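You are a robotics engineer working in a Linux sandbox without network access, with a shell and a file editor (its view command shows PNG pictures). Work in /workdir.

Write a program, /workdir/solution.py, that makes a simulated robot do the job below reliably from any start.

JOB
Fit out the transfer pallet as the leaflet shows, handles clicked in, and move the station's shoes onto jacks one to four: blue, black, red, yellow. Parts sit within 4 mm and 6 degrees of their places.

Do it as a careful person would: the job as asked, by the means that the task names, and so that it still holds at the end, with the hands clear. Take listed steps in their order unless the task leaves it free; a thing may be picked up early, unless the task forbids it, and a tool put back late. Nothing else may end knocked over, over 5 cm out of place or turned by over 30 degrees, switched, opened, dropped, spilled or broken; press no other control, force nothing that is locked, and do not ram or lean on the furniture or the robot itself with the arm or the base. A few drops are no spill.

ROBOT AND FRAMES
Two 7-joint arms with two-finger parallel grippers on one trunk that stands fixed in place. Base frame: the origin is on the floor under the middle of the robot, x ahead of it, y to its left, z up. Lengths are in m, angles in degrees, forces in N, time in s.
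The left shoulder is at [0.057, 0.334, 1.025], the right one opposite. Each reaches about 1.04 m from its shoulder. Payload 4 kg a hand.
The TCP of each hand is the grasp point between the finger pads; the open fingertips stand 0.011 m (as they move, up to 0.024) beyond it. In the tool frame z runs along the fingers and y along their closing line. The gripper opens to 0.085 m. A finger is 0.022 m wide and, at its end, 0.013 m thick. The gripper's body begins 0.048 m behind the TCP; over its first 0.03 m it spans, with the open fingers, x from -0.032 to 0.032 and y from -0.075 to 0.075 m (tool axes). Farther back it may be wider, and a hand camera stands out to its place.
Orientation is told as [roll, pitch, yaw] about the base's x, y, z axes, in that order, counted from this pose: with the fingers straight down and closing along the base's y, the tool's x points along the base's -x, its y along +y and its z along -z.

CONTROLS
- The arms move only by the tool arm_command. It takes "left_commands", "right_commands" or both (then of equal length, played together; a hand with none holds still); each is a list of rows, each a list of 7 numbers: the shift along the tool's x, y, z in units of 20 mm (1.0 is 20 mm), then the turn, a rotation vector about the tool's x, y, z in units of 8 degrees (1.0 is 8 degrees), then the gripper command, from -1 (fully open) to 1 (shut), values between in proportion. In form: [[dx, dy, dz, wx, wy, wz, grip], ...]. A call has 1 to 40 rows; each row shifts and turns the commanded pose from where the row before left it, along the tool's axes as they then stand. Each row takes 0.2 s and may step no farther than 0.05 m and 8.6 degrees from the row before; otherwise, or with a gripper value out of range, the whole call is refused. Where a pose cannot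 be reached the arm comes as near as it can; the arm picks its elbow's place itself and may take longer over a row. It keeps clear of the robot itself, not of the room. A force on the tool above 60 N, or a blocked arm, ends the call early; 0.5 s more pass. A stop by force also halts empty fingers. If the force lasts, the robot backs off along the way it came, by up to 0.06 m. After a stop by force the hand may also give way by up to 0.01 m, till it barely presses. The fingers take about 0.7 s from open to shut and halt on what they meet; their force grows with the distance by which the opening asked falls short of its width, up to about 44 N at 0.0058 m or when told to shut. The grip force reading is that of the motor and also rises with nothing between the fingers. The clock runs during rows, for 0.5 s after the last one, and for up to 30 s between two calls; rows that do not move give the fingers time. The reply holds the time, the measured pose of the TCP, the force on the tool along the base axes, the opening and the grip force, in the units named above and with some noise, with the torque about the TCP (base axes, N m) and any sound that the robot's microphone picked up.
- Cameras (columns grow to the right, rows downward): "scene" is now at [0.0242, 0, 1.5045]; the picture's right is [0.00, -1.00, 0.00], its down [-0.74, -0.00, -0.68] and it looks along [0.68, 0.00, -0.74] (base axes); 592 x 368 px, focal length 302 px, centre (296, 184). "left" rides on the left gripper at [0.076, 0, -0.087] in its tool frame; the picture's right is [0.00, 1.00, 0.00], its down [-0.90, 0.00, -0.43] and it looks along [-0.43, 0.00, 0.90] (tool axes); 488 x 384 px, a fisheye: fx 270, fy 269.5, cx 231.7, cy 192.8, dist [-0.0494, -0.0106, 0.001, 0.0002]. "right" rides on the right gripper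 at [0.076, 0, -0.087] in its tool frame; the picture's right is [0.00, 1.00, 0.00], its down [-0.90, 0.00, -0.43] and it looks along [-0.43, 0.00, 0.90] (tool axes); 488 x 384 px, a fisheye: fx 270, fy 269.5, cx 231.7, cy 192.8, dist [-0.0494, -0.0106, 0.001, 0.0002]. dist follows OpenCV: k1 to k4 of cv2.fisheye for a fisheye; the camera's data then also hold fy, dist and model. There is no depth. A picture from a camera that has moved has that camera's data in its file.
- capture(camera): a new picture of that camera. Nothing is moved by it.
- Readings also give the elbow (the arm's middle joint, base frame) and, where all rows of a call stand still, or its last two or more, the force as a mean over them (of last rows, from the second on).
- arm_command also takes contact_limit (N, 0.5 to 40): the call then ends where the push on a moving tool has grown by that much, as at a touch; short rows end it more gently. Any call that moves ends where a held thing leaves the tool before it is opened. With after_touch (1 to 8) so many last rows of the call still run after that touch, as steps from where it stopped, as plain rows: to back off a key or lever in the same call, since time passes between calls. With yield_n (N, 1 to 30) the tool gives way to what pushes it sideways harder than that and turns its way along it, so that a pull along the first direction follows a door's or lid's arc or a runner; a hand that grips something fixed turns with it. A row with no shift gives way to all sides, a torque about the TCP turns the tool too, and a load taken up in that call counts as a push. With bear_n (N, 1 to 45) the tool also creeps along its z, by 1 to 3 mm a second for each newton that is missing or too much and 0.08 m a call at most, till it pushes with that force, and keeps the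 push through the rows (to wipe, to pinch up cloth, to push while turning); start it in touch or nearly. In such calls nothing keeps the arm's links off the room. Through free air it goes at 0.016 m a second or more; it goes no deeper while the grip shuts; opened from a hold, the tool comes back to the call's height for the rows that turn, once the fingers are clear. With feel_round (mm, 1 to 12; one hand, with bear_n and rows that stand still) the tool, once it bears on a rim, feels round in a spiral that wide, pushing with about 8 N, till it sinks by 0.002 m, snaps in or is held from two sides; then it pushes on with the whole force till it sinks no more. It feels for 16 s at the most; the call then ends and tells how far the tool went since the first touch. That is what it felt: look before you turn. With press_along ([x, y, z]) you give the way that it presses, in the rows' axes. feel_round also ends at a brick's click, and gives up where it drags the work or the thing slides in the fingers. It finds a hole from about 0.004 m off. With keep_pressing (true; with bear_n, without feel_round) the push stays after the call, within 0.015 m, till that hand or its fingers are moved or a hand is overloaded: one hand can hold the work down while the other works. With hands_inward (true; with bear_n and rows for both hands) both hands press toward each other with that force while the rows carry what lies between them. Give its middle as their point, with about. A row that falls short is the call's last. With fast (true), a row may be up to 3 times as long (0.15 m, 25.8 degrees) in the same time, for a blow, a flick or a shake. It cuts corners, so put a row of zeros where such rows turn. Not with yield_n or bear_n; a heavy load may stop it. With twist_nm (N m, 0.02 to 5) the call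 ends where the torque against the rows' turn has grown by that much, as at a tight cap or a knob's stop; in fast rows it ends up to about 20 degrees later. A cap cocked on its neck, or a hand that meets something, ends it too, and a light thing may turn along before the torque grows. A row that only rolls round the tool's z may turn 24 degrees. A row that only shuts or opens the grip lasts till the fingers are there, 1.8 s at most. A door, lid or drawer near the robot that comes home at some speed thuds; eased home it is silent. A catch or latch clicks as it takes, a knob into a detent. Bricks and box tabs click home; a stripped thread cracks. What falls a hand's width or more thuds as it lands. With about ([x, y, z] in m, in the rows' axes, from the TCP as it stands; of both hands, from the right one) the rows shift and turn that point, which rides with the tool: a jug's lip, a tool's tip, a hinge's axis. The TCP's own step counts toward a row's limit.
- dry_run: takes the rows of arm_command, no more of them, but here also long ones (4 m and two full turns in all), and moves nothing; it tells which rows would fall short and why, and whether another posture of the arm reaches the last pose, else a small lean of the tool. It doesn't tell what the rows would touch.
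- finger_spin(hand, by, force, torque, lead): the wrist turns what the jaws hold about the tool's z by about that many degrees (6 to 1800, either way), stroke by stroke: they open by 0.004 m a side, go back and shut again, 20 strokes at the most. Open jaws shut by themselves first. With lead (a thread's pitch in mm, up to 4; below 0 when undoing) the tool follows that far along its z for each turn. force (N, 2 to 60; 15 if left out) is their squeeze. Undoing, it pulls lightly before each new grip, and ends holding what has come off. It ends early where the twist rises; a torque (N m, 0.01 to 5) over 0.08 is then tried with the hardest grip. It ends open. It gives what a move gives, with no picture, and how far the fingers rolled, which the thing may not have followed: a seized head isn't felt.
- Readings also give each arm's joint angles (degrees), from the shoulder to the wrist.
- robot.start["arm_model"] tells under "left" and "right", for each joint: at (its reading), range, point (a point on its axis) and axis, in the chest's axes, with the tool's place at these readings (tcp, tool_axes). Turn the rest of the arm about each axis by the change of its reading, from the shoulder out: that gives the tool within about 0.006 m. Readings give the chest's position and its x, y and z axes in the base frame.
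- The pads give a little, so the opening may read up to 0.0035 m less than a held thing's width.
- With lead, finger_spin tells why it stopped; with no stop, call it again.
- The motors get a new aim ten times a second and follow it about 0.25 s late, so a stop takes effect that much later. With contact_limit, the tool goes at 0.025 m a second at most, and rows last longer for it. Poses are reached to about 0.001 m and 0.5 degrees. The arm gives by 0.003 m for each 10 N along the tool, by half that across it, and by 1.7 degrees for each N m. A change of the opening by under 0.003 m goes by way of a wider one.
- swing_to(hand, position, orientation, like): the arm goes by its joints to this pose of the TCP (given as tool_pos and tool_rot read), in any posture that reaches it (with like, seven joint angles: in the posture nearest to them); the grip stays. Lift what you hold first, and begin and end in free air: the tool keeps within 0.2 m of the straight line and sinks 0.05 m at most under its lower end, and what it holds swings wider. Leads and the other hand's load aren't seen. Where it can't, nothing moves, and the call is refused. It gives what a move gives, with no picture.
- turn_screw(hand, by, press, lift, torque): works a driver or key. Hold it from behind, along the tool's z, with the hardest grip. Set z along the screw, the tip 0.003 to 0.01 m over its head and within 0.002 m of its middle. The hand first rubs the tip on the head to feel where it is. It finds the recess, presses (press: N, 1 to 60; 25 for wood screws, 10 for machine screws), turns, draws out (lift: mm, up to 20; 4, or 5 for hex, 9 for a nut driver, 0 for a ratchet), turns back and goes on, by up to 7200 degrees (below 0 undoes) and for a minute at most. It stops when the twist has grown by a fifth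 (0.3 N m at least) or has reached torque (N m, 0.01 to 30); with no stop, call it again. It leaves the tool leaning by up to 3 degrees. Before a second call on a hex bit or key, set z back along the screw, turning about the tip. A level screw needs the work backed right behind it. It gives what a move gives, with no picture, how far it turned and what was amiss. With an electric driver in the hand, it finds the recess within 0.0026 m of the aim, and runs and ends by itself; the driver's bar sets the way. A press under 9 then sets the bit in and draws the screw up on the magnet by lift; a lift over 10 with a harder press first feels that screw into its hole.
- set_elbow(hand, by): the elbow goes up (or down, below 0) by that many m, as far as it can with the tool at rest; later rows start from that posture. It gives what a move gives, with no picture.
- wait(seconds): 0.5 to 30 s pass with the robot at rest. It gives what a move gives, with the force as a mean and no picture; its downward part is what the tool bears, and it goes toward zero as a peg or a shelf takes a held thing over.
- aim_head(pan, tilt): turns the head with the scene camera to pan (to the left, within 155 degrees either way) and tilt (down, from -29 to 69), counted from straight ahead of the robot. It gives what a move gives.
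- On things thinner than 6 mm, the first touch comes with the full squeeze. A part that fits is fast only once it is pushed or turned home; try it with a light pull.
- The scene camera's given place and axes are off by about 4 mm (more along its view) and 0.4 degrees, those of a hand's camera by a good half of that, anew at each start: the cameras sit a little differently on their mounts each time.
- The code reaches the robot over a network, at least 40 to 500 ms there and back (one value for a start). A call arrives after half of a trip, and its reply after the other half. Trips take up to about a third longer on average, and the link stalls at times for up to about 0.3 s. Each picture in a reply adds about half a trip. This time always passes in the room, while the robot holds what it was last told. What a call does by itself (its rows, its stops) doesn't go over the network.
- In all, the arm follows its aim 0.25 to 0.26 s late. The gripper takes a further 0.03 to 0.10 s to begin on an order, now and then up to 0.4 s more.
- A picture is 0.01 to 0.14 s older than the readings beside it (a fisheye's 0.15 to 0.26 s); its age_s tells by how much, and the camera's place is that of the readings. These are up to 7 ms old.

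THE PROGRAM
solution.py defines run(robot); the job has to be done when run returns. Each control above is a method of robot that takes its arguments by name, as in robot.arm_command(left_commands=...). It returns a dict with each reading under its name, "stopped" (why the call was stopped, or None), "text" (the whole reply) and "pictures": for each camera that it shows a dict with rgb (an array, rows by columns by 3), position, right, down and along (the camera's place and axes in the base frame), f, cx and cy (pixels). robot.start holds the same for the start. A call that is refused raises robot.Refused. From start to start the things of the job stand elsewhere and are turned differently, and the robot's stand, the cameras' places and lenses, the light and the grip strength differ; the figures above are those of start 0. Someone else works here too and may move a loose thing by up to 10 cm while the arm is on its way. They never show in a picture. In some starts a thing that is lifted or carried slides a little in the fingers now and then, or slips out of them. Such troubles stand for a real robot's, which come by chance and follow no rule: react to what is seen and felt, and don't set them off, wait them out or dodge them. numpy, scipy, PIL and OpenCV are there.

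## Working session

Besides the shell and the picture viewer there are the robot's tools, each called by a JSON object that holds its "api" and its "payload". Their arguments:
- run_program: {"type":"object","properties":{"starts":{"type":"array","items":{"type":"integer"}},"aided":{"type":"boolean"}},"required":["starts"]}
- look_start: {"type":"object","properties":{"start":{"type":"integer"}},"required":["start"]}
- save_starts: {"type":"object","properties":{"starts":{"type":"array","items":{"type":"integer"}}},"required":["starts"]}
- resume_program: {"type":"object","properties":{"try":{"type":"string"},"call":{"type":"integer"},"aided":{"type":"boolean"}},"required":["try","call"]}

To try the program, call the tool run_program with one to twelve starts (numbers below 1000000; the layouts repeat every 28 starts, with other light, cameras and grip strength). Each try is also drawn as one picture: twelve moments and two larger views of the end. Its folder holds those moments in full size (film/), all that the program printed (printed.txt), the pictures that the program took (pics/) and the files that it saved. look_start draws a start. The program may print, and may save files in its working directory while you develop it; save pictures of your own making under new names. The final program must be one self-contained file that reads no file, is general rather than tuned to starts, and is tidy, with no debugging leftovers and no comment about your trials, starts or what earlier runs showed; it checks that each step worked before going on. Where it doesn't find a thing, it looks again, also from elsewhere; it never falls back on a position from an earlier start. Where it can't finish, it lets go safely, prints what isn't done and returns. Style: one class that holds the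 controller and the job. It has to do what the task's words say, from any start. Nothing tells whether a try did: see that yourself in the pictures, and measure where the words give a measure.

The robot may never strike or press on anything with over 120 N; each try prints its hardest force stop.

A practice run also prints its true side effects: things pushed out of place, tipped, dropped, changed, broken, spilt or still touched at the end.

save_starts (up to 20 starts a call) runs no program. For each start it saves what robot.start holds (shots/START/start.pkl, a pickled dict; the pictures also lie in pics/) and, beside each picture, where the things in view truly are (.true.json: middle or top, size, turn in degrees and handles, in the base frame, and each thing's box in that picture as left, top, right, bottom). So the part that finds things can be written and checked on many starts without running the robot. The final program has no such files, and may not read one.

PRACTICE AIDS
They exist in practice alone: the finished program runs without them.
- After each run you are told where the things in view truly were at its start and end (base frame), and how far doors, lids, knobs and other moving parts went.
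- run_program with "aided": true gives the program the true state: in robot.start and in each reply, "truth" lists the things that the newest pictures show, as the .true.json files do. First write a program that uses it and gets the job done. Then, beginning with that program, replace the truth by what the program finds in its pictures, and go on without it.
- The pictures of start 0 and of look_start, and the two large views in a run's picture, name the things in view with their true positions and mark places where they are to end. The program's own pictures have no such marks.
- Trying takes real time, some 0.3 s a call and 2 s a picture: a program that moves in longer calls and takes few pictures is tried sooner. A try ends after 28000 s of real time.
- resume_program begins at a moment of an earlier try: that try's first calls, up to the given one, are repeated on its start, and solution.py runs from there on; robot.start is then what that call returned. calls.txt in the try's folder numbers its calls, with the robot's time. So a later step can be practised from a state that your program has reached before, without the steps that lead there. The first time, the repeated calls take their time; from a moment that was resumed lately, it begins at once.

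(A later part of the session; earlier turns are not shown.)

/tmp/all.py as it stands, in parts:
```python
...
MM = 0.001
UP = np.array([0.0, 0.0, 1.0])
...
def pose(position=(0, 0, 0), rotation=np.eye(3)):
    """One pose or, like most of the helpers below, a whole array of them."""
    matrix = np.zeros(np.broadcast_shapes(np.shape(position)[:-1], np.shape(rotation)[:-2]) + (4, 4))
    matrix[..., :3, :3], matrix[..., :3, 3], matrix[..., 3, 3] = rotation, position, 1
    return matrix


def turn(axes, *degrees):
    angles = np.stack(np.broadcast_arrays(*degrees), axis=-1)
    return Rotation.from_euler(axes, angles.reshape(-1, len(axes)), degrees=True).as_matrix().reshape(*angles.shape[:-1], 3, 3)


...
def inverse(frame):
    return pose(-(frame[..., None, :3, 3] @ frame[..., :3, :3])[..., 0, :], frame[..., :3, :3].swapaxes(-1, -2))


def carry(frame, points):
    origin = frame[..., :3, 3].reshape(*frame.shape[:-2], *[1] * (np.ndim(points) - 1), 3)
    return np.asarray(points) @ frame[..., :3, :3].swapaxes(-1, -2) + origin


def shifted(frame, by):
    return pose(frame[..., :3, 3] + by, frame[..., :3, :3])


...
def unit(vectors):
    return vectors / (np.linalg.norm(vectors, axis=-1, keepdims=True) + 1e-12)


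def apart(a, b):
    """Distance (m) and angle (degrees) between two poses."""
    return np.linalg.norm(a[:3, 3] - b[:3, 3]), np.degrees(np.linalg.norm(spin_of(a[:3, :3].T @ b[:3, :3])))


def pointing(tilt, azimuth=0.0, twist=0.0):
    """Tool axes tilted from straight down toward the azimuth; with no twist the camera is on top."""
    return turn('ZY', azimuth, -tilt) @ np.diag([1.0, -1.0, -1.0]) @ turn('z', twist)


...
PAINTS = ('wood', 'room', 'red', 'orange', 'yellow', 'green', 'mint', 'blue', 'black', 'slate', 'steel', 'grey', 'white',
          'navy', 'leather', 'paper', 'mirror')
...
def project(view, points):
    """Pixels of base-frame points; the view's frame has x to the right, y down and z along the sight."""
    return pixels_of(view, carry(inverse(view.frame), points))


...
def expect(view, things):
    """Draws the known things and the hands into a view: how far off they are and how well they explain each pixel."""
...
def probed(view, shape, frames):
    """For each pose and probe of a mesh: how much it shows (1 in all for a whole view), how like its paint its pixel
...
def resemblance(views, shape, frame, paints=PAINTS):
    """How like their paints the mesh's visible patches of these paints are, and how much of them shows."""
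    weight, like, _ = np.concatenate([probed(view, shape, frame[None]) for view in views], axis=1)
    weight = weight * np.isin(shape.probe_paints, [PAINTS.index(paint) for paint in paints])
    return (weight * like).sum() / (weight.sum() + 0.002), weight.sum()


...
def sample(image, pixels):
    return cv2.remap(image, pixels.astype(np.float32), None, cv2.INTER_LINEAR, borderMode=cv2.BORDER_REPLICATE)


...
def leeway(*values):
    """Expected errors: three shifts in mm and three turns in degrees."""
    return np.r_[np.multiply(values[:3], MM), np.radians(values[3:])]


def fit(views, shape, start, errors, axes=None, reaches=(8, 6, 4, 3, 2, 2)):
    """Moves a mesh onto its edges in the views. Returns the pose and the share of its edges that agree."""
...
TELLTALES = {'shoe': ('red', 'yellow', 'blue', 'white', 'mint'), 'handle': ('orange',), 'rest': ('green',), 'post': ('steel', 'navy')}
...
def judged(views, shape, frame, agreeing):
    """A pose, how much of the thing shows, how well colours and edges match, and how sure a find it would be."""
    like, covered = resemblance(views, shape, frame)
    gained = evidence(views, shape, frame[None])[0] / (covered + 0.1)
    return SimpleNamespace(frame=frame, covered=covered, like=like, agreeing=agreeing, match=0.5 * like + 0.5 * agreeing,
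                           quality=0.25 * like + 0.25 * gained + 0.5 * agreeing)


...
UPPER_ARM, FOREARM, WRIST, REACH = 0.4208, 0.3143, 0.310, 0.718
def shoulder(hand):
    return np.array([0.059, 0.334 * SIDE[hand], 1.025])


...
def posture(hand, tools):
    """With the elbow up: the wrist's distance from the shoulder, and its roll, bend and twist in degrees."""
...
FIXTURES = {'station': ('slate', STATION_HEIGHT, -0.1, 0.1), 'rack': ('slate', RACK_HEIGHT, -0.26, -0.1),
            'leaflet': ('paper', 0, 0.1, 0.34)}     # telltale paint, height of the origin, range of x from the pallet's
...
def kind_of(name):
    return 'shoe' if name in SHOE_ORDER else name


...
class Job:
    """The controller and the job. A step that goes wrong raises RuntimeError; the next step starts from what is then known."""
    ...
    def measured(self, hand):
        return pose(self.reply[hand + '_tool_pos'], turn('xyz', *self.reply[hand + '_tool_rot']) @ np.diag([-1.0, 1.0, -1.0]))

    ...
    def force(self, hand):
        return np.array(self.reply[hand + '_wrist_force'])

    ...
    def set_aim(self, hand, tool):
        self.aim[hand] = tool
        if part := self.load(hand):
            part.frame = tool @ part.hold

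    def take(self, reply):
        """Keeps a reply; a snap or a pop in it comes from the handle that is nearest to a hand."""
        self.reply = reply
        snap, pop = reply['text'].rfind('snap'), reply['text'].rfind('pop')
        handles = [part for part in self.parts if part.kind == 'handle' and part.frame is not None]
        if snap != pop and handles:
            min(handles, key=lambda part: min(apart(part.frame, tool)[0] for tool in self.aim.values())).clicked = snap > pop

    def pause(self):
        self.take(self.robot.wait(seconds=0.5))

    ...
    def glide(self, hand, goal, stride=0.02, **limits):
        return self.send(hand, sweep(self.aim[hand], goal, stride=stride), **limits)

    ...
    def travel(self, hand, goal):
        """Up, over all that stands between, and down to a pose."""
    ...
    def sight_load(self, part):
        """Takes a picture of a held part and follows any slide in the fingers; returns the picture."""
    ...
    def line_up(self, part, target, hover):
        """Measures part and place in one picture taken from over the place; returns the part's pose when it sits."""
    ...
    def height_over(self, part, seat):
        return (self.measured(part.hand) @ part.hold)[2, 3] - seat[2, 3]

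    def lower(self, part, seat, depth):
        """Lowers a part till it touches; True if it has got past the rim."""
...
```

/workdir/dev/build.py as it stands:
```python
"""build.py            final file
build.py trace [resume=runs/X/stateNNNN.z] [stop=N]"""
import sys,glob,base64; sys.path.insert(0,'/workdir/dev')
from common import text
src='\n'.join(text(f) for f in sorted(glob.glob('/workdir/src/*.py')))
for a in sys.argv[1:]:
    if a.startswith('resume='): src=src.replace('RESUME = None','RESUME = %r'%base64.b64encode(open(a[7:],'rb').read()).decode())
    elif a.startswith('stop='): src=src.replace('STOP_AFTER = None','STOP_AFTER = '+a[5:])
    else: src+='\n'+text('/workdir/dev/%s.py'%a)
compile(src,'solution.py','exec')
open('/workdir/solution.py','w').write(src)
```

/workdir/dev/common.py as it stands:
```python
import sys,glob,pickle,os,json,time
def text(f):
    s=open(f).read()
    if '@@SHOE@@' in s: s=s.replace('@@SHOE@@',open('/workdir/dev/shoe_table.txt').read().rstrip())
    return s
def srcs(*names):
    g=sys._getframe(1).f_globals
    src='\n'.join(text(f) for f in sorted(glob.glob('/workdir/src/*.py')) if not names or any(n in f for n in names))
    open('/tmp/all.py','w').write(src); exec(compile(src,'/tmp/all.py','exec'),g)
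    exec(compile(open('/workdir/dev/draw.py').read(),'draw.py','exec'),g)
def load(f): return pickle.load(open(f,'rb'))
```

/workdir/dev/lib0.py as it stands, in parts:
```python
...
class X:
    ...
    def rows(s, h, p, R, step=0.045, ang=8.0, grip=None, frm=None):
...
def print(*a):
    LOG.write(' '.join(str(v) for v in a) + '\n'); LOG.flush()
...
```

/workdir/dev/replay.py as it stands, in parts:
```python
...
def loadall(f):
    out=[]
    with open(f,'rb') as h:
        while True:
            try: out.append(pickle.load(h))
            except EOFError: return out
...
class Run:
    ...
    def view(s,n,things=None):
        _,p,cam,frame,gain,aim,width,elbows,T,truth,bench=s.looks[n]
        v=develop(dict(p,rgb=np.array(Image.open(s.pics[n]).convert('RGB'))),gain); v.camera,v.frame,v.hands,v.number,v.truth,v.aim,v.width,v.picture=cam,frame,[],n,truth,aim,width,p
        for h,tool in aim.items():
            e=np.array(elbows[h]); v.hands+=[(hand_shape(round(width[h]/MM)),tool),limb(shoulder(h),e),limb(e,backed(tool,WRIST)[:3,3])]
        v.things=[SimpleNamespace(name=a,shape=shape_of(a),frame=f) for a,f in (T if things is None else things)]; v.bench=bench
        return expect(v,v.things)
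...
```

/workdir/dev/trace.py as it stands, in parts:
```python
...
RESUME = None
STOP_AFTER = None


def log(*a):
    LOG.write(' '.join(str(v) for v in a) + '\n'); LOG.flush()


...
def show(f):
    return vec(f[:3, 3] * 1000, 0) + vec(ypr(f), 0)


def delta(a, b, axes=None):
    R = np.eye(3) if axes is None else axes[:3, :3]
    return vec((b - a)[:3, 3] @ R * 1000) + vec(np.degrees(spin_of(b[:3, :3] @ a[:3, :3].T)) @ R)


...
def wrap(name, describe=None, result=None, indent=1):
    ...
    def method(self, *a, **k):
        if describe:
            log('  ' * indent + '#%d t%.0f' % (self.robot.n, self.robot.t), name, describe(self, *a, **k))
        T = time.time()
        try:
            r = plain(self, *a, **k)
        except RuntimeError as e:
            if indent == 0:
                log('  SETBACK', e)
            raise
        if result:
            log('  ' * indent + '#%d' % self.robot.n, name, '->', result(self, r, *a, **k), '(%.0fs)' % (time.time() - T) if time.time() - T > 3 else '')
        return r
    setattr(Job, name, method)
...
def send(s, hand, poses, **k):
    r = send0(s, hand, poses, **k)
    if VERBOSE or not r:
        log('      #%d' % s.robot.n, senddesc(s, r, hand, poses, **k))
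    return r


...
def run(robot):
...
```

```bash
cd /workdir; cat > dev/t25.py <<'E'
import sys; sys.path.insert(0,'dev')
from replay import *
np.set_printoptions(precision=2,suppress=True,linewidth=200)
for rn in ('011','013'):
    L=loadall(glob.glob('runs/%s*'%rn)[0]+'/looks.pkl')
    for l in L:
        n,cam,aim,el=l[0],l[2],l[5],l[7]
        if n>400 or cam=='scene' or (rn=='011' and n>54): continue
        h=cam; t=aim[h]; w=t[:3,3]-WRIST*t[:3,2]; out=unit(w-shoulder(h)); side=unit(np.cross(UP,out)); up=np.cross(out,side)
        e=np.array(el[h])-shoulder(h); sw=np.degrees(np.arctan2(e@side,e@up))
        print(rn,n,h,t[:3,3],'swivel %.0f'%sw,'elbow rel',e, 'az %.0f'%np.degrees(np.arctan2(e[1],e[0])),np.array(posture(h,t)))
E
python3 dev/t25.py | awk 'NR%2==0' | cut -c1-160; sed -n 285,292p runs/013_start2/calls.txt
```

```text
011 10 left [0.71 0.39 0.97] swivel -4 elbow rel [0.22 0.01 0.36] az 2 [ 0.54 -6.7  29.79 10.96]
011 16 left [0.54 0.17 0.98] swivel -10 elbow rel [ 0.11 -0.1   0.4 ] az -43 [  0.48  11.2   44.44 -30.73]
011 23 right [ 0.69 -0.45  0.97] swivel 18 elbow rel [0.23 0.02 0.36] az 6 [  0.53  15.13  29.64 -25.31]
011 29 right [ 0.57 -0.14  0.98] swivel 28 elbow rel [0.12 0.19 0.36] az 58 [  0.51 -11.01  46.6   31.35]
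011 35 right [ 0.73 -0.42  0.92] swivel 20 elbow rel [ 0.32 -0.05  0.27] az -8 [  0.62  33.34  59.42 -12.68]
011 41 right [ 0.74 -0.35  0.91] swivel 47 elbow rel [0.34 0.12 0.21] az 19 [ 0.67 -4.79 69.07 99.78]
011 48 left [ 0.7  -0.17  0.91] swivel -19 elbow rel [ 0.24 -0.26  0.23] az -48 [ 0.66  5.24 40.51 -1.93]
011 54 left [ 0.71 -0.08  0.93] swivel 21 elbow rel [ 0.37 -0.08  0.2 ] az -12 [  0.69 -39.83  68.5  158.19]
013 64 right [ 0.59 -0.48  0.8 ] swivel 45 elbow rel [0.34 0.14 0.22] az 22 [  0.54 -20.34  47.31  96.94]
013 71 right [ 0.59 -0.48  0.83] swivel 46 elbow rel [0.33 0.13 0.23] az 22 [  0.55 -18.96  51.74  95.06]
013 85 right [ 0.74 -0.54  0.88] swivel 20 elbow rel [ 0.34 -0.05  0.24] az -9 [  0.65   5.29  56.46 -21.21]
013 93 right [ 0.63 -0.13  0.84] swivel -6 elbow rel [0.29 0.02 0.31] az 3 [  0.51  46.49  33.34 -90.14]
013 100 right [ 0.63 -0.13  0.87] swivel -4 elbow rel [0.27 0.02 0.32] az 4 [  0.51  42.38  35.8  -84.91]
013 112 right [0.6  0.23 0.9 ] swivel 17 elbow rel [0.2  0.28 0.25] az 55 [ 0.65 -0.83 40.61  1.38]
013 120 right [ 0.59 -0.33  0.82] swivel 13 elbow rel [0.29 0.1  0.29] az 20 [  0.55 -18.16  54.57 -69.16]
013 127 right [ 0.59 -0.33  0.85] swivel 14 elbow rel [0.27 0.1  0.3 ] az 21 [  0.56 -17.45  58.   -71.08]
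013 135 left [0.64 0.06 1.03] swivel 4 elbow rel [ 0.27 -0.04  0.32] az -8 [  0.63 -35.48  72.07 102.73]
013 143 left [0.65 0.02 0.97] swivel 2 elbow rel [ 0.29 -0.06  0.3 ] az -12 [  0.63 -37.4   65.91 102.73]
013 151 left [ 0.72 -0.15  0.84] swivel -77 elbow rel [ 0.09 -0.42  0.03] az -78 [   0.62   88.48   42.8  -119.17]
013 169 right [0.56 0.1  0.86] swivel -7 elbow rel [0.31 0.19 0.22] az 31 [  0.68  15.55  76.93 -98.46]
013 177 right [0.55 0.12 0.79] swivel -7 elbow rel [0.32 0.21 0.19] az 33 [  0.67  16.11  69.47 -99.64]
013 183 right [ 0.82 -0.39  0.83] swivel 19 elbow rel [0.38 0.01 0.18] az 2 [ 0.69  1.69 60.1  -5.43]
013 216 right [ 0.8  -0.39  0.87] swivel 18 elbow rel [0.37 0.01 0.21] az 2 [ 0.69  1.36 63.75 -5.07]
013 223 right [ 0.55 -0.11  0.8 ] swivel -4 elbow rel [0.28 0.07 0.31] az 15 [  0.5   22.42  33.59 -72.01]
013 230 right [ 0.55 -0.1   0.83] swivel -2 elbow rel [0.26 0.07 0.32] az 16 [  0.5   19.45  38.57 -68.46]
013 241 right [ 0.81 -0.47  0.84] swivel 19 elbow rel [ 0.38 -0.04  0.17] az -7 [  0.7    3.45  65.07 -12.55]
013 259 left [0.55 0.29 0.85] swivel 29 elbow rel [0.23 0.13 0.33] az 29 [ 0.44 -8.18 27.5  21.74]
013 266 left [0.72 0.28 0.91] swivel 48 elbow rel [0.32 0.12 0.24] az 21 [ 0.6   2.18 50.57  6.83]
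013 272 left [0.67 0.22 0.93] swivel 41 elbow rel [0.3  0.07 0.29] az 14 [ 0.52 35.02 35.18 24.34]
013 281 left [0.57 0.28 0.78] swivel 39 elbow rel [0.29 0.17 0.26] az 30 [  0.44 -13.97  17.95  27.7 ]
013 288 left [0.57 0.28 0.81] swivel 39 elbow rel [0.27 0.17 0.28] az 32 [  0.44 -10.09  21.62  23.58]
013 352 left [0.57 0.26 0.91] swivel 81 elbow rel [0.35 0.17 0.15] az 26 [ 0.55  7.51 60.27  2.02]
013 358 left [0.55 0.29 0.91] swivel 99 elbow rel [0.32 0.26 0.09] az 39 [  0.49  -9.7   48.83 118.16]
013 368 left [0.65 0.32 0.81] swivel 67 elbow rel [0.38 0.12 0.13] az 17 [   0.55   42.01   47.6  -108.97]
013 375 left [0.65 0.32 0.84] swivel 67 elbow rel [0.38 0.12 0.14] az 17 [   0.55   39.1    51.25 -105.05]
285 536.6 s capture
286 539.5 s arm_command
287 540.7 s wait
288 540.8 s capture
289 547.4 s arm_command
290 548.5 s arm_command
291 549.5 s arm_command
292 553.8 s arm_command
```

```bash
cd /workdir; grep -n -A4 -E "^#(806|254|632) t.* fetch" runs/013_start2/log.txt | cut -c1-200; cd dev; python3 - <<'E'
from replay import *
r=Run('013'); print([n for n in r.looks if 250<n<262 or 630<n<640 or 805<n<816])
E
```

```text
120:#254 t473 fetch post [569 285 739][72 0 0] cost 6.1 left at [0 -5 27] z [0 -0.3 -1] y [-1 0 0] w 68 o 85 tilt 15 az -18 str 0.7
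121-    #259 t490 lose red [763 352 754][115 11 -81]
122-  SETBACK something near the post has moved
123-#260 t492 search red
124-#274 search -> | [763 352 755][115 12 -81] (19s)
--
591:#632 t1216 fetch red [834 -238 776][82 5 -79] cost 53.0 right at [-111 7 67] z [0.3 0.9 -0.2] y [-0.1 -0.2 -1] w 39 o 48 tilt 10 az 65 str 0.4
592-    #636 t1227 lose rest [703 -213 749][0 -3 0]
593-    #636 t1227 lose rest [701 -301 749][0 0 0]
594-  SETBACK something near the red has moved
595-#637 t1230 search rest
--
641:#806 t1626 fetch yellow [817 41 784][0 0 0] cost 1.0 right at [-3 -1 57] z [0.5 0 -0.9] y [0 -1 0] w 44 o 68 tilt 30 az 0 str 0.7
642-    track yellow pic 810 m0.81 l0.89 c0.8 base [1.4 -0.7 1.1][0 0.1 0.1] T[1.1 -0.7 0] y180 t0
643-    track yellow pic 814 m0.42 l0.32 c0.4 base [0.3 0.3 0.1][0 0 0.2] T[1.4 -0.4 0.1] y180 t0
644-    #814 t1652 lose yellow [819 40 785][0 0 0]
645-  SETBACK the yellow is not where it was
[254, 259, 632, 636, 806, 810, 814]
```

```bash
cd /workdir/dev; python3 replay.py 013 259 636 810 814
```

```text
(no output)
```

View /workdir/view/a.png

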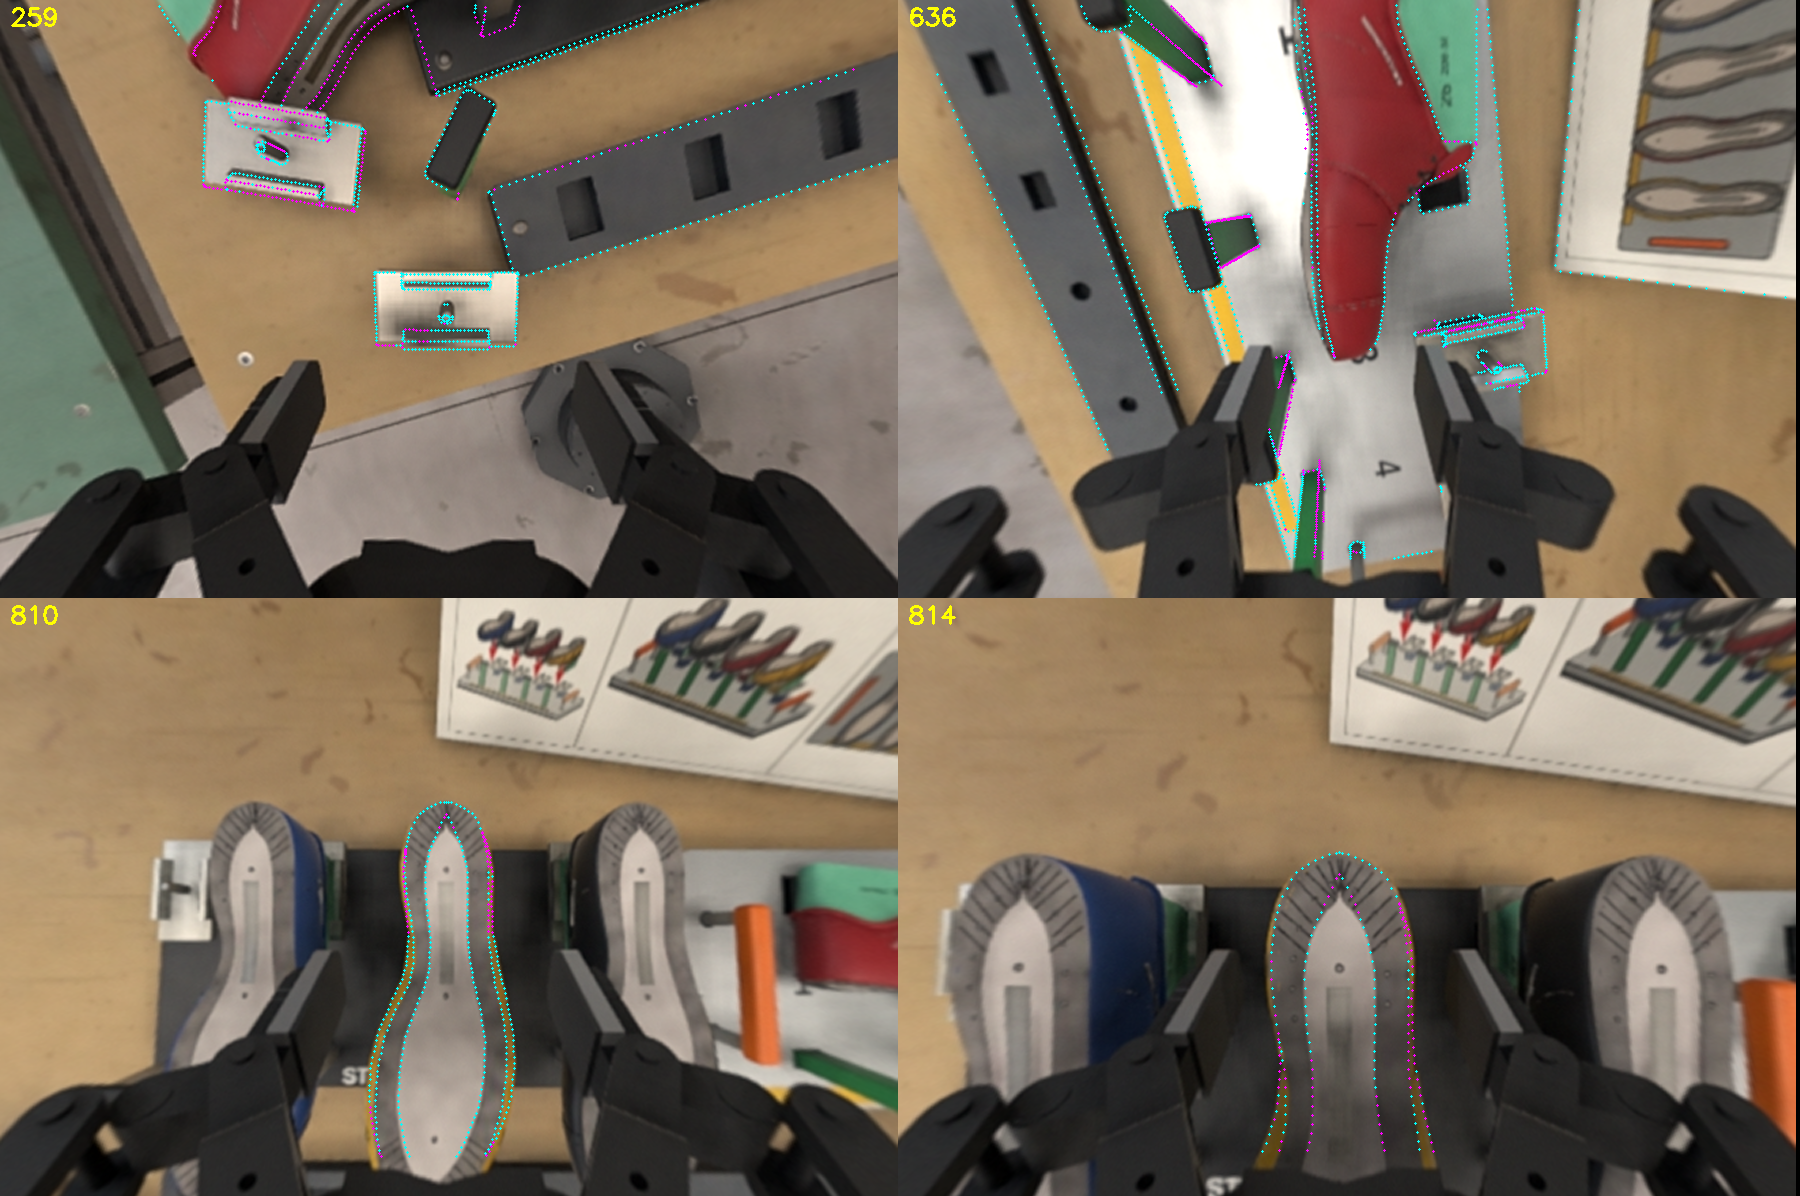

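```bash
cd /workdir; cat > dev/t26.py <<'E'
import sys; sys.path.insert(0,'dev')
from replay import *
np.set_printoptions(precision=2,suppress=True,linewidth=200)
r=Run(sys.argv[1]); rows=[]; rng=np.random.default_rng(0); pix={}
ns=[n for n in r.looks if r.looks[n][2]!='scene' and (n<290 or 440<n<660 or 805<n<816)]
for n in ns[::int(sys.argv[2])]:
    v=r.view(n); T=v.things
    for t in T:
        if t.name in FIXTURES or t.name=='pallet': continue
        mid=carry(t.frame,t.shape.middle)
        if np.linalg.norm(v.frame[:3,3]-t.frame[:3,3])>0.42: continue
        tr=[q for q in v.truth if kind_of(t.name) in q['name'] and np.linalg.norm(mid-q['centre'])<0.004]
        if not tr: continue
        expect(v,[u for u in T if u is not t])
        if resemblance([v],t.shape,t.frame)[1]<0.15: continue
        w,like,ex=probed(v,t.shape,t.frame[None])
        px=project(v,carry(t.frame,t.shape.probes)); col=sample(cv2.GaussianBlur(v.image,(0,0),0.7),px[None])[0]
        for k in np.flatnonzero(w[0]>0.4*w.max()): pix.setdefault((kind_of(t.name),PAINTS[t.shape.probe_paints[k]]),[]).append(col[k])
        for d in (0,0.012,0.025,0.06):
            a=rng.uniform(0,360); f=shifted(t.frame,d*turn('z',a)[:,0])
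            s=judged([v],t.shape,*fit([v],t.shape,f,leeway(2,2,2,1,1,2),reaches=(4,3,2)))
            if d==0 or apart(s.frame,t.frame)[0]>0.005: rows.append((n,t.name,d,s.covered,s.like,s.agreeing,s.quality,np.linalg.norm(v.frame[:3,3]-mid)))
pickle.dump((rows,pix),open('/tmp/rows.pkl','wb'))
for k in TELLTALES:
    for d in (0,0.012,0.025,0.06):
        A=np.array([x[3:] for x in rows if kind_of(x[1])==k and x[2]==d and x[3]>0.3])
        q=(0,2,10,50) if d==0 else (100,98,90,50)
        print(k,d,len(A),'like',np.percentile(A[:,1],q),'ag',np.percentile(A[:,2],q),'match',np.percentile((A[:,1]+A[:,2])/2,q),'q',np.percentile(A[:,3],q))
for k,c in sorted(pix.items()):
    h=cv2.cvtColor(np.array(c,np.float32)[None]/255,cv2.COLOR_RGB2HSV)[0]; q=(3,10,50,90,97)
    print(k,len(c),'h',np.percentile((h[:,0]+30)%360-30,q).round(),'s',np.percentile(h[:,1],q),'v',np.percentile(h[:,2],q),'sv',np.percentile(h[:,1]*h[:,2],q))
E
time python3 dev/t26.py 013 1
```

```text
shoe 0 81 like [0.34 0.55 0.69 0.88] ag [0.13 0.28 0.38 0.54] match [0.37 0.45 0.57 0.69] q [0.29 0.36 0.42 0.59]
shoe 0.012 82 like [0.92 0.91 0.84 0.65] ag [0.49 0.46 0.31 0.17] match [0.69 0.67 0.58 0.41] q [0.59 0.56 0.47 0.29]
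shoe 0.025 77 like [0.88 0.84 0.69 0.5 ] ag [0.68 0.42 0.22 0.12] match [0.78 0.59 0.45 0.31] q [0.61 0.44 0.32 0.18]
shoe 0.06 76 like [0.88 0.71 0.55 0.21] ag [0.33 0.31 0.14 0.08] match [0.61 0.47 0.34 0.15] q [ 0.45  0.39  0.2  -0.03]
handle 0 46 like [0.72 0.84 0.9  0.95] ag [0.61 0.68 0.72 0.85] match [0.72 0.77 0.83 0.89] q [0.56 0.68 0.75 0.83]
handle 0.012 44 like [0.9  0.87 0.76 0.49] ag [0.7  0.66 0.3  0.19] match [0.78 0.77 0.5  0.31] q [0.71 0.69 0.39 0.18]
handle 0.025 43 like [0.78 0.78 0.71 0.24] ag [0.71 0.63 0.33 0.1 ] match [0.73 0.68 0.52 0.18] q [0.65 0.58 0.41 0.02]
handle 0.06 38 like [0.36 0.28 0.19 0.04] ag [0.19 0.16 0.13 0.08] match [0.22 0.21 0.15 0.06] q [ 0.06  0.01 -0.04 -0.16]
rest 0 109 like [0.33 0.39 0.57 0.84] ag [0.29 0.42 0.51 0.67] match [0.43 0.45 0.55 0.74] q [0.31 0.33 0.46 0.64]
rest 0.012 112 like [0.92 0.82 0.73 0.37] ag [0.69 0.5  0.32 0.09] match [0.75 0.66 0.54 0.24] q [0.67 0.53 0.39 0.09]
rest 0.025 106 like [1.   0.91 0.54 0.08] ag [0.45 0.33 0.18 0.06] match [0.63 0.54 0.35 0.08] q [ 0.58  0.47  0.22 -0.11]
rest 0.06 96 like [0.51 0.41 0.26 0.04] ag [0.23 0.14 0.11 0.05] match [0.37 0.25 0.16 0.05] q [ 0.14  0.05 -0.01 -0.16]
post 0 94 like [0.53 0.64 0.82 0.95] ag [0.26 0.36 0.49 0.65] match [0.54 0.59 0.66 0.77] q [0.38 0.45 0.52 0.64]
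post 0.012 93 like [0.98 0.94 0.87 0.73] ag [0.5  0.45 0.36 0.21] match [0.74 0.61 0.58 0.48] q [0.69 0.53 0.44 0.33]
post 0.025 90 like [1.   0.96 0.85 0.53] ag [0.36 0.31 0.24 0.15] match [0.64 0.6  0.52 0.34] q [0.49 0.39 0.3  0.18]
post 0.06 85 like [1.   0.99 0.83 0.34] ag [0.25 0.19 0.14 0.08] match [0.58 0.56 0.47 0.21] q [ 0.36  0.33  0.24 -0.  ]
('handle', 'orange') 1891 h [17. 18. 20. 21. 22.] s [0.49 0.61 0.74 0.82 0.85] v [0.39 0.52 0.79 0.96 1.  ] sv [0.22 0.32 0.58 0.72 0.77]
('handle', 'slate') 441 h [ 17.  22.  42.  79. 211.] s [0.01 0.02 0.07 0.3  0.51] v [0.13 0.2  0.34 0.5  0.59] sv [0.   0.01 0.02 0.1  0.26]
('post', 'mirror') 962 h [ 24.  31.  36.  46. 192.] s [0.01 0.05 0.14 0.34 0.42] v [0.24 0.3  0.43 0.63 0.74] sv [0.01 0.02 0.06 0.14 0.17]
('post', 'navy') 521 h [ 22.  30. 217. 227. 252.] s [0.02 0.04 0.26 0.8  0.83] v [0.07 0.09 0.19 0.41 0.78] sv [0.   0.01 0.05 0.14 0.17]
('post', 'steel') 3096 h [30. 33. 36. 40. 43.] s [0.06 0.1  0.14 0.18 0.23] v [0.31 0.43 0.69 0.95 1.05] sv [0.03 0.05 0.1  0.14 0.16]
('rest', 'green') 4152 h [ 83. 106. 127. 135. 137.] s [0.14 0.31 0.51 0.59 0.61] v [0.19 0.23 0.33 0.45 0.49] sv [0.04 0.08 0.16 0.24 0.27]
('rest', 'slate') 1394 h [ -1.  18.  38. 200. 253.] s [0.01 0.02 0.06 0.25 0.37] v [0.08 0.1  0.2  0.31 0.45] sv [0.   0.   0.01 0.05 0.12]
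('shoe', 'black') 505 h [ 12.  22.  33. 104. 244.] s [0.03 0.05 0.17 0.29 0.35] v [0.08 0.1  0.14 0.24 0.31] sv [0.   0.01 0.02 0.05 0.08]
('shoe', 'blue') 472 h [217. 219. 222. 226. 237.] s [0.14 0.33 0.59 0.68 0.71] v [0.14 0.21 0.32 0.41 0.44] sv [0.04 0.07 0.19 0.25 0.26]
('shoe', 'grey') 767 h [  6.  20.  29.  35. 228.] s [0.06 0.1  0.15 0.27 0.41] v [0.21 0.25 0.46 0.59 0.68] sv [0.03 0.04 0.07 0.1  0.19]
('shoe', 'mint') 744 h [ 19.  54. 143. 154. 169.] s [0.16 0.22 0.36 0.43 0.59] v [0.16 0.22 0.46 0.72 0.74] sv [0.04 0.07 0.15 0.26 0.28]
('shoe', 'red') 1323 h [-4. -3. -1.  2.  8.] s [0.38 0.53 0.66 0.72 0.74] v [0.26 0.35 0.54 0.63 0.66] sv [0.13 0.2  0.35 0.41 0.44]
('shoe', 'white') 945 h [21. 25. 29. 32. 35.] s [0.07 0.11 0.14 0.2  0.24] v [0.29 0.37 0.7  0.85 0.9 ] sv [0.03 0.06 0.1  0.12 0.13]
('shoe', 'yellow') 290 h [31. 36. 39. 41. 42.] s [0.19 0.5  0.79 0.86 0.89] v [0.27 0.31 0.45 0.62 0.69] sv [0.09 0.17 0.33 0.47 0.53]
real	1m12.678s
user	1m13.072s
sys	0m0.929s
```

```bash
cd /workdir; sed -n 1,119p runs/013_start2/log.txt | cut -c1-150
```

```text
#55 t103 fetch handle [593 -481 743][90 0 0] cost 0.4 right at [-5 0 36] z [-0.3 0 -1] y [0 1 0] w 14 o 40 tilt 15 az -90 str 0.4
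    track handle pic 60 m0.96 l0.97 c0.8 base [-0.4 0.6 0.1][0 0 0.1] T[-0.5 -0.1 0.1] y0 t0
    track handle pic 64 m0.94 l0.93 c0.8 base [0.3 0.2 0][0 0 0.1] T[-0.2 0.1 0] y0 t0
    track handle pic 68 m0.91 l0.92 c0.7 base [0.3 0.1 0.2][0 0 0.1] T[0.2 0.2 -0.8] y0 t0
    track handle pic 68 m0.90 l0.91 c0.8 tool [0.5 0 -0.6][0 0.5 0] 
    track handle pic 71 m0.89 l0.90 c0.8 tool [0.4 0 -0.4][0 0.4 0] 
    #71 sight_load -> hold vs grip [0.2 0.1 -0.4][0.2 0.1 0] T[0.5 0.6 -0.6] y0 t0 
#71 t136 deliver handle
  #71 t136 set_down cost 0.0 pallet [760 -542 749][-180 0 0] tilt 15 az -1 str 0.0
    track handle pic 74 m0.86 l0.85 c0.8 tool [-1.1 0 1.2][0 -1.1 0] 
    #74 sight_load -> hold vs grip [0.2 0.1 -0.4][0.2 0.1 0] T[-0.1 0.1 0.7] y90 t0 
    refit pallet True [-0.5 0 0.6][0 0 0]
    #78 settle -> [-0.4 -0.3 -0.1][-0.4 -0.3 -0.1] 
      #79 right n19 STOP [757 -542 810] F[3.1 -0.2 -0.3] w14.2 4
    #79 lower -> True over -0.2 (5s)
      #81 arm_command ! heard: snap
      #81 right n8 STOP [757 -542 810] F[4 0 0] w14.2 9
    #81 press_home -> True [-0.3 -0.2 0.5][-0.3 -0.3 0] 
#85 t157 fetch rest [632 -122 739][61 0 0] cost 5.0 right at [9 0 76] z [0.5 0 -0.9] y [0 -1 0] w 30 o 56 tilt 30 az 61 str 0.3
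    track rest pic 89 m0.89 l0.97 c0.2 base [1.3 -0.2 0][0.1 0 0.3] T[0.7 0.2 -0.1] y-29 t0
    track rest pic 93 m0.84 l0.99 c0.2 base [-1.3 -1.7 0][0.1 0 -0.6] T[-0.5 -1.5 -0.1] y-29 t0
    track rest pic 97 m0.81 l0.99 c0.2 base [0.9 2.2 0][0 0 -0.4] T[0.3 0.7 -0.1] y-29 t1
    track rest pic 97 m0.81 l0.99 c0.2 tool [0.2 0 -0.2][0 0 0.1] 
    track rest pic 100 m0.81 l0.99 c0.2 tool [0.2 0 -0.1][0 0.1 0.1] 
    #100 sight_load -> hold vs grip [0.3 -0.5 -0.6][0 0.2 0.6] T[-0.1 -0.3 0.4] y-29 t1 
#100 t201 deliver rest
  #100 t201 set_down cost 4.4 None [630 260 739][45 0 0] tilt 30 az 45 str 0.0
    track rest pic 103 m0.84 l0.99 c0.2 tool [-0.3 0.1 0.5][0 0.2 -0.1] 
    #103 sight_load -> hold vs grip [0.3 -0.5 -0.6][0 0.2 0.6] T[0.5 -1 0.2] y-44 t0 
    #107 settle -> [-0.3 -1.7 0.4][-0.2 0.3 0] 
      #108 right n10 STOP [629 258 838] F[-0.6 0.2 1.5] w29.5 2.5
    #108 lower -> True over 1.6 (4s)
    #108 press_home -> True [0.1 -0.3 1.6][-0.2 0.3 0] 
#112 t234 fetch handle [592 -355 743][91 0 0] cost 11.4 right at [23 0 56] z [-0.3 0 -1] y [0 -1 0] w 14 o 40 tilt 15 az -89 str 0.2
    track handle pic 116 m0.93 l0.98 c0.7 base [1 -0.8 0.1][0 0 -0.8] T[0.1 -0.4 0] y0 t0
    track handle pic 120 m0.91 l0.97 c0.7 base [0.7 -0.9 -0.1][0 0 0] T[0.8 -1.4 -0.1] y0 t0
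    track handle pic 124 m0.88 l0.97 c0.7 base [-1.4 1.1 -0.1][0 0 0.1] T[-0.6 -0.3 -1.2] y0 t0
    track handle pic 124 m0.88 l0.98 c0.7 tool [-0.3 0 0.5][0 -0.2 0] 
    track handle pic 127 m0.85 l0.94 c0.8 tool [-0.1 -0.1 0.6][-0.1 0.2 0] 
    #127 sight_load -> hold vs grip [0.3 0.2 -0.9][0.1 -0.1 0.2] T[-0.2 -0.4 0] y0 t0 
#127 t257 deliver handle
  #127 t257 hand_over cost 8.1 at [-19 0 52] z [0.9 0 -0.5] y [0 -1 0] w 14 o 40
    track handle pic 130 m0.74 l0.74 c0.8 tool [-1 0.2 1.6][-0.1 -0.8 0] 
    #130 sight_load -> hold vs grip [0.3 0.2 -0.9][0.1 -0.1 0.2] T[-0.4 0.4 0.2] y170 t28 
    track handle pic 135 m0.86 l0.93 c0.7 base [0.4 0.2 -1.6][0.5 1.4 1.2] T[0 0.7 -0.4] y170 t28
    track handle pic 139 m0.93 l0.98 c0.7 base [0.4 0.4 0][-0.8 0.6 0.3] T[0.4 1.1 -0.4] y170 t28
    track handle pic 143 m0.84 l0.90 c0.7 base [-0.6 -0.5 1.2][0.3 0.1 -0.3] T[-0.2 0.6 0.8] y171 t28
    track handle pic 143 m0.85 l0.90 c0.7 tool [0.2 0 -0.2][0 -0.1 0] 
    track handle pic 148 m0.87 l0.90 c0.7 tool [0 0.1 0][0 0 -0.1] 
    #148 sight_load -> hold vs grip [-0.1 -0.3 -1][-0.2 -0.6 -0.1] T[0.1 0.2 0.6] y171 t28 
#148 t298 deliver handle
  #148 t298 set_down cost 2.7 pallet [760 -148 750][0 0 0] tilt 61 az 0 str 1.1
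    track handle pic 151 m0.88 l0.91 c0.7 tool [-0.3 0.3 0.7][0 0.1 -0.3] 
    #151 sight_load -> hold vs grip [-0.1 -0.3 -1][-0.2 -0.6 -0.1] T[0.8 1 0.2] y-90 t1 
    refit pallet True [0.2 0.6 0.3][0 0 -0.1]
    #153 settle -> [0 0 0.9][-0.1 0.1 0] 
      #154 left n19 STOP [719 -149 822] F[3.2 -1.6 -1.4] w14.0 4
    #154 lower -> True over 8.0 (3s)
      #158 left n13 STOP [719 -150 813] F[-0.1 0.4 -0.7] w14.0 9
      #160 arm_command ! heard: snap
      #160 left n11 STOP [720 -148 813] F[0.5 0.2 0] w14.0 14
    #160 press_home -> True [1.3 -1 -0.2][-0.3 -0.7 0.1] (7s)
#164 t323 fetch post [550 117 739][129 0 0] cost 0.6 right at [5 0 30] z [0.3 0 -1] y [0 -1 0] w 36 o 64 tilt 15 az 129 str 0.4
    track post pic 169 m0.92 l1.00 c1.1 base [0.9 -0.1 -0.5][0.1 0.1 0.5] T[0.6 0.1 -1.6] y-141 t0
    track post pic 173 m0.73 l0.80 c1.0 base [1.3 -0.6 -0.3][0.1 0.1 0.1] T[2 -0.4 -1.8] y-141 t0
    track post pic 177 m0.64 l0.68 c1.0 base [-0.8 -0.3 0][0 0 -0.3] T[1.2 -0.8 -1.8] y-141 t0
    track post pic 177 m0.65 l0.68 c1.0 tool [-0.6 0 0.6][0 -0.9 0] 
    track post pic 180 m0.65 l0.68 c1.0 tool [-0.6 0 0.6][-0.1 -0.5 0] 
    #180 sight_load -> hold vs grip [-0.3 0.3 -0.5][-0.2 0 -0.2] T[1.4 0.5 -1.3] y-141 t0 
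#180 t363 deliver post
  #180 t363 set_down cost 0.2 pallet [818 -388 750][0 0 0] tilt 15 az 1 str 0.2
    track post pic 183 m0.74 l0.83 c1.0 tool [-0.1 0.1 -0.3][0 0.6 -0.1] 
    track post pic 183 m0.74 l0.83 c1.0 tool [-0.5 0 0.6][0 -0.8 -0.1] 
    #183 sight_load -> hold vs grip [0.2 0.4 -1.3][-0.2 1.6 -0.2] T[0.7 -0.1 -0.4] y90 t0 
    refit pallet True [0.2 -0.5 -0.4][0 0 0.1]
    #187 settle -> [1.5 0.3 0.4][-0.3 -0.3 0.4] (3s)
      #188 right n19 STOP [818 -387 814] F[-1.3 0.2 -0.6] w35.2 4
    #188 lower -> False over 13.1 (5s)
    track post pic 191 m0.74 l0.82 c1.0 tool [-0.6 0 0.5][0 -0.7 0] 
    #191 sight_load -> hold vs grip [0.2 0.4 -1.3][-0.2 1.6 -0.2] T[0.4 -0.9 0.4] y90 t2 
    refit pallet True [-0.3 -1.1 0.6][0 0 0]
    #193 settle -> [-0.4 -0.3 1][-0.2 0.1 0] 
      #194 right n19 STOP [817 -390 813] F[0.8 1.4 -0.9] w35.2 4
    #194 lower -> False over 11.4 (3s)
    #196 settle -> [0.1 -0.3 0.5][-0.1 -0.1 0] 
      #197 right n19 STOP [819 -390 813] F[-0.1 0.3 -0.6] w35.2 4
    #197 lower -> False over 11.8 
    #199 settle -> [0 0 -0.3][0 -0.2 0] 
      #200 right n19 STOP [818 -388 813] F[-0.7 0 -2] w35.2 4
    #200 lower -> False over 11.5 
    #205 settle -> [-0.2 -0.4 0.1][0 0.4 -0.1] 
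      #206 right n19 STOP [816 -389 813] F[1.4 0.1 -0.7] w35.2 4
    #206 lower -> False over 11.2 (5s)
    #211 settle -> [0.5 2.2 0.6][0 0.3 0] 
      #212 right n19 STOP [816 -389 801] F[-0.8 -0.2 -0.3] w35.2 4
    #212 lower -> True over -1.0 (6s)
    #212 press_home -> True [-0.7 0.3 -1][-0.1 -0.4 0] 
#216 t414 fetch post [552 -101 739][72 0 0] cost 0.9 right at [3 0 37] z [0.3 0 -1] y [0 -1 0] w 36 o 64 tilt 15 az 72 str 0.2
    track post pic 219 m0.89 l0.99 c1.1 base [1.3 0.1 -0.5][0 0 0] T[0.9 0.7 -1.6] y162 t0
    track post pic 223 m0.75 l0.81 c1.1 base [-0.4 -0.9 -0.5][0.1 0 -0.1] T[0.4 -0.1 -2.1] y162 t0
    track post pic 227 m0.69 l0.73 c1.1 base [-0.5 -0.5 0][0 0 0.5] T[0 -0.7 -2.1] y162 t0
    track post pic 227 m0.69 l0.76 c1.0 tool [0.7 0.1 -0.7][-0.2 1.2 0.1] 
    track post pic 230 m0.70 l0.77 c1.0 tool [0.7 0.1 -0.7][-0.2 1.2 0.2] 
    #230 sight_load -> hold vs grip [-0.8 0.3 1.4][-0.1 0.4 -0.3] T[-0.7 -0.2 -1.9] y162 t0 
#230 t440 deliver post
  #230 t440 set_down cost 0.6 pallet [818 -478 751][0 0 0] tilt 15 az 0 str 0.5
    track post pic 233 m0.77 l0.88 c1.0 tool [0 0.1 -0.8][-0.1 0.5 0.1] 
    #233 sight_load -> hold vs grip [-0.8 0.3 1.4][-0.1 0.4 -0.3] T[-1.2 -0.3 -1.4] y90 t0 
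    refit pallet True [-1.5 1.4 -0.4][0 0 0]
    #237 settle -> [-0.5 0.9 -0.7][0.2 0.2 -0.1] 
      #238 right n19 STOP [813 -476 824] F[-0.2 0 -0.2] w35.4 4
    #238 lower -> False over 12.6 (4s)
    track post pic 241 m0.76 l0.87 c1.0 tool [0 0.1 -0.8][-0.1 0.5 0.1] 
    #241 sight_load -> hold vs grip [-0.8 0.3 1.4][-0.1 0.4 -0.3] T[-0.1 0 -2.4] y90 t0 
    refit pallet True [1.1 -0.3 -0.7][0 0 0]
    #245 settle -> [-1 -0.7 1.5][0.1 0 -0.1] 
      #246 right n19 STOP [814 -476 814] F[1.8 0.7 -3.1] w35.4 4
    #246 lower -> True over 3.1 (4s)
    #250 press_home -> True [0 0.1 -6.9][-0.3 -0.2 0] (4s)
```

```bash
cd /workdir; python3 - <<'E'
s=open('dev/trace.py').read()
s=s.replace("        j.run()\n","        globals().get('experiment', Job.run)(j)\n")
s=s.replace("""            if indent == 0:
                log('  SETBACK', e)
""","""            if indent == 0:
                log('  SETBACK', e)
                SETBACKS.append(e)
                if len(SETBACKS) > MOST_SETBACKS_DEV:
                    raise KeyboardInterrupt
""").replace("STOP_AFTER = None\n","STOP_AFTER = None\nSETBACKS, MOST_SETBACKS_DEV = [], 12\n")
open('dev/trace.py','w').write(s)
E
cat > dev/x1.py <<'E'

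def experiment(j):
    global VERBOSE
    VERBOSE = True
    part = [p for p in j.parts if p.hand][0]; hand = part.hand
    plan = j.plan(part, part.errand[0]); target = plan.target
    hover = UP * (target.depth + 0.015)
    j.travel(hand, shifted(target.frame, hover) @ inverse(part.hold))
    seat = j.line_up(part, target, hover)
    for off in ((3, 0), (0, 3), (-3, 0), (0, -3), (2.5, 2.5), (0, 0), (-4, 1)):
        log('OFFSET', off)
        ok = j.lower(part, shifted(seat, np.r_[off, 0] * MM), target.depth)
        if not ok:
            t0, T = j.robot.t, time.time()
            down = (-UP @ j.aim[hand][:3, :3]).tolist()
            j.send(hand, np.array([j.aim[hand]] * 2), bear_n=10, feel_round=5, press_along=down)
            j.set_aim(hand, j.measured(hand))
            log('felt', delta(seat, part.frame), 'sim %.1f real %.1f' % (j.robot.t - t0, time.time() - T), j.reply['stopped'])
        j.pause()
        log('force', j.force(hand), j.reply[hand + '_wrist_torque'], j.reply[hand + '_grasp_force'])
        j.sight_load(part)
        j.glide(hand, shifted(j.aim[hand], UP * (hover[2] - j.height_over(part, seat))), stride=0.005)
        j.sight_load(part)
    log('left', j.reply['left_joint angles'], j.reply['left_elbow'])
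    t0 = j.robot.t
    j.take(j.robot.set_elbow(hand='left', by=0.3))
    log('left', j.reply['left_joint angles'], j.reply['left_elbow'], j.robot.t - t0, show(j.measured('left')))
    for goal, like in ((pose((0.5, 0.6, 1.0), pointing(25, 30)), [-30, 25, 0, 100, 0, 40, 0]), (pose((0.6, 0.3, 0.98), pointing(20, 0, 120)), [0, 30, 0, 90, 0, 50, 120]),
                       (pose((0.6, 0.1, 0.98), pointing(20, 0, -120)), [20, 30, 0, 90, 0, 50, -120])):
        t0 = j.robot.t
        try:
            j.take(j.robot.swing_to(hand='left', position=goal[:3, 3].tolist(), orientation=Rotation.from_matrix(goal[:3, :3] @ np.diag([-1.0, 1, -1])).as_euler('xyz', degrees=True).tolist(), like=like))
        except j.robot.Refused as e:
            log('refused', e)
        log('left', j.reply['left_joint angles'], j.reply['left_elbow'], j.robot.t - t0, delta(goal, j.measured('left')), np.array(posture('left', goal)))
        j.take(j.robot.set_elbow(hand='left', by=0.3))
        log('left', j.reply['left_joint angles'], j.reply['left_elbow'], j.robot.t - t0, delta(goal, j.measured('left')))
E
python3 dev/build.py trace x1 resume=runs/013_start2/state0180.z
```

```text
(no output)
```

{"api": "resume_program", "payload": {"try": "013_start2", "call": 180, "aided": true}}

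```text
start 2: the program ran to its end; ended at 542 s after 89 calls; force stops 0; side effects: pl post2 is still touched; picture: runs/014_start2/film.png
truly, at the start (base frame, m): jack post middle [0.658, 0.333, 0.774], turned 153.0 degrees; toe rest middle [0.633, -0.122, 0.788], turned -29.0 degrees; jack post middle [0.569, 0.284, 0.774], turned 162.0 degrees; toe rest middle [0.523, -0.345, 0.788], turned -69.0 degrees; jack post middle [0.55, 0.117, 0.774], turned -141.0 degrees; toe rest middle [0.633, -0.288, 0.788], turned 166.0 degrees; jack post middle [0.552, -0.102, 0.774], turned 162.0 degrees; toe rest middle [0.548, -0.392, 0.788], turned 60.0 degrees; small lasted shoe middle [0.749, 0.283, 0.771], turned -64.0 degrees; small lasted shoe middle [0.759, 0.131, 0.828], turned 180.0 degrees; small lasted shoe middle [0.759, 0.043, 0.828], turned 180.0 degrees; small lasted shoe middle [0.759, -0.045, 0.828], turned 180.0 degrees; pallet handle middle [0.593, -0.355, 0.774], turned 0.0 degrees; pallet handle middle [0.593, -0.48, 0.774], turned 0.0 degrees; transfer pallet middle [0.76, -0.345, 0.752], turned -90.0 degrees
truly, at the end (base frame, m): jack post middle [0.658, 0.333, 0.774], turned 153.0 degrees; toe rest middle [0.629, 0.259, 0.788], turned -45.0 degrees; jack post middle [0.569, 0.284, 0.774], turned 162.0 degrees; toe rest middle [0.523, -0.345, 0.788], turned -69.0 degrees; jack post middle [0.818, -0.389, 0.812], turned 89.0 degrees; toe rest middle [0.633, -0.288, 0.788], turned 166.0 degrees; jack post middle [0.552, -0.102, 0.774], turned 162.0 degrees; toe rest middle [0.548, -0.392, 0.788], turned 60.0 degrees; small lasted shoe middle [0.749, 0.283, 0.771], turned -64.0 degrees; small lasted shoe middle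 [0.759, 0.131, 0.828], turned 180.0 degrees; small lasted shoe middle [0.759, 0.043, 0.828], turned 180.0 degrees; small lasted shoe middle [0.759, -0.045, 0.828], turned 180.0 degrees; pallet handle middle [0.76, -0.148, 0.781], turned -90.0 degrees; pallet handle middle [0.76, -0.542, 0.781], turned 90.0 degrees; transfer pallet middle [0.76, -0.345, 0.752], turned -90.0 degrees; leaflet middle [1.014, -0.171, 0.873], turned -98.0 degrees
```

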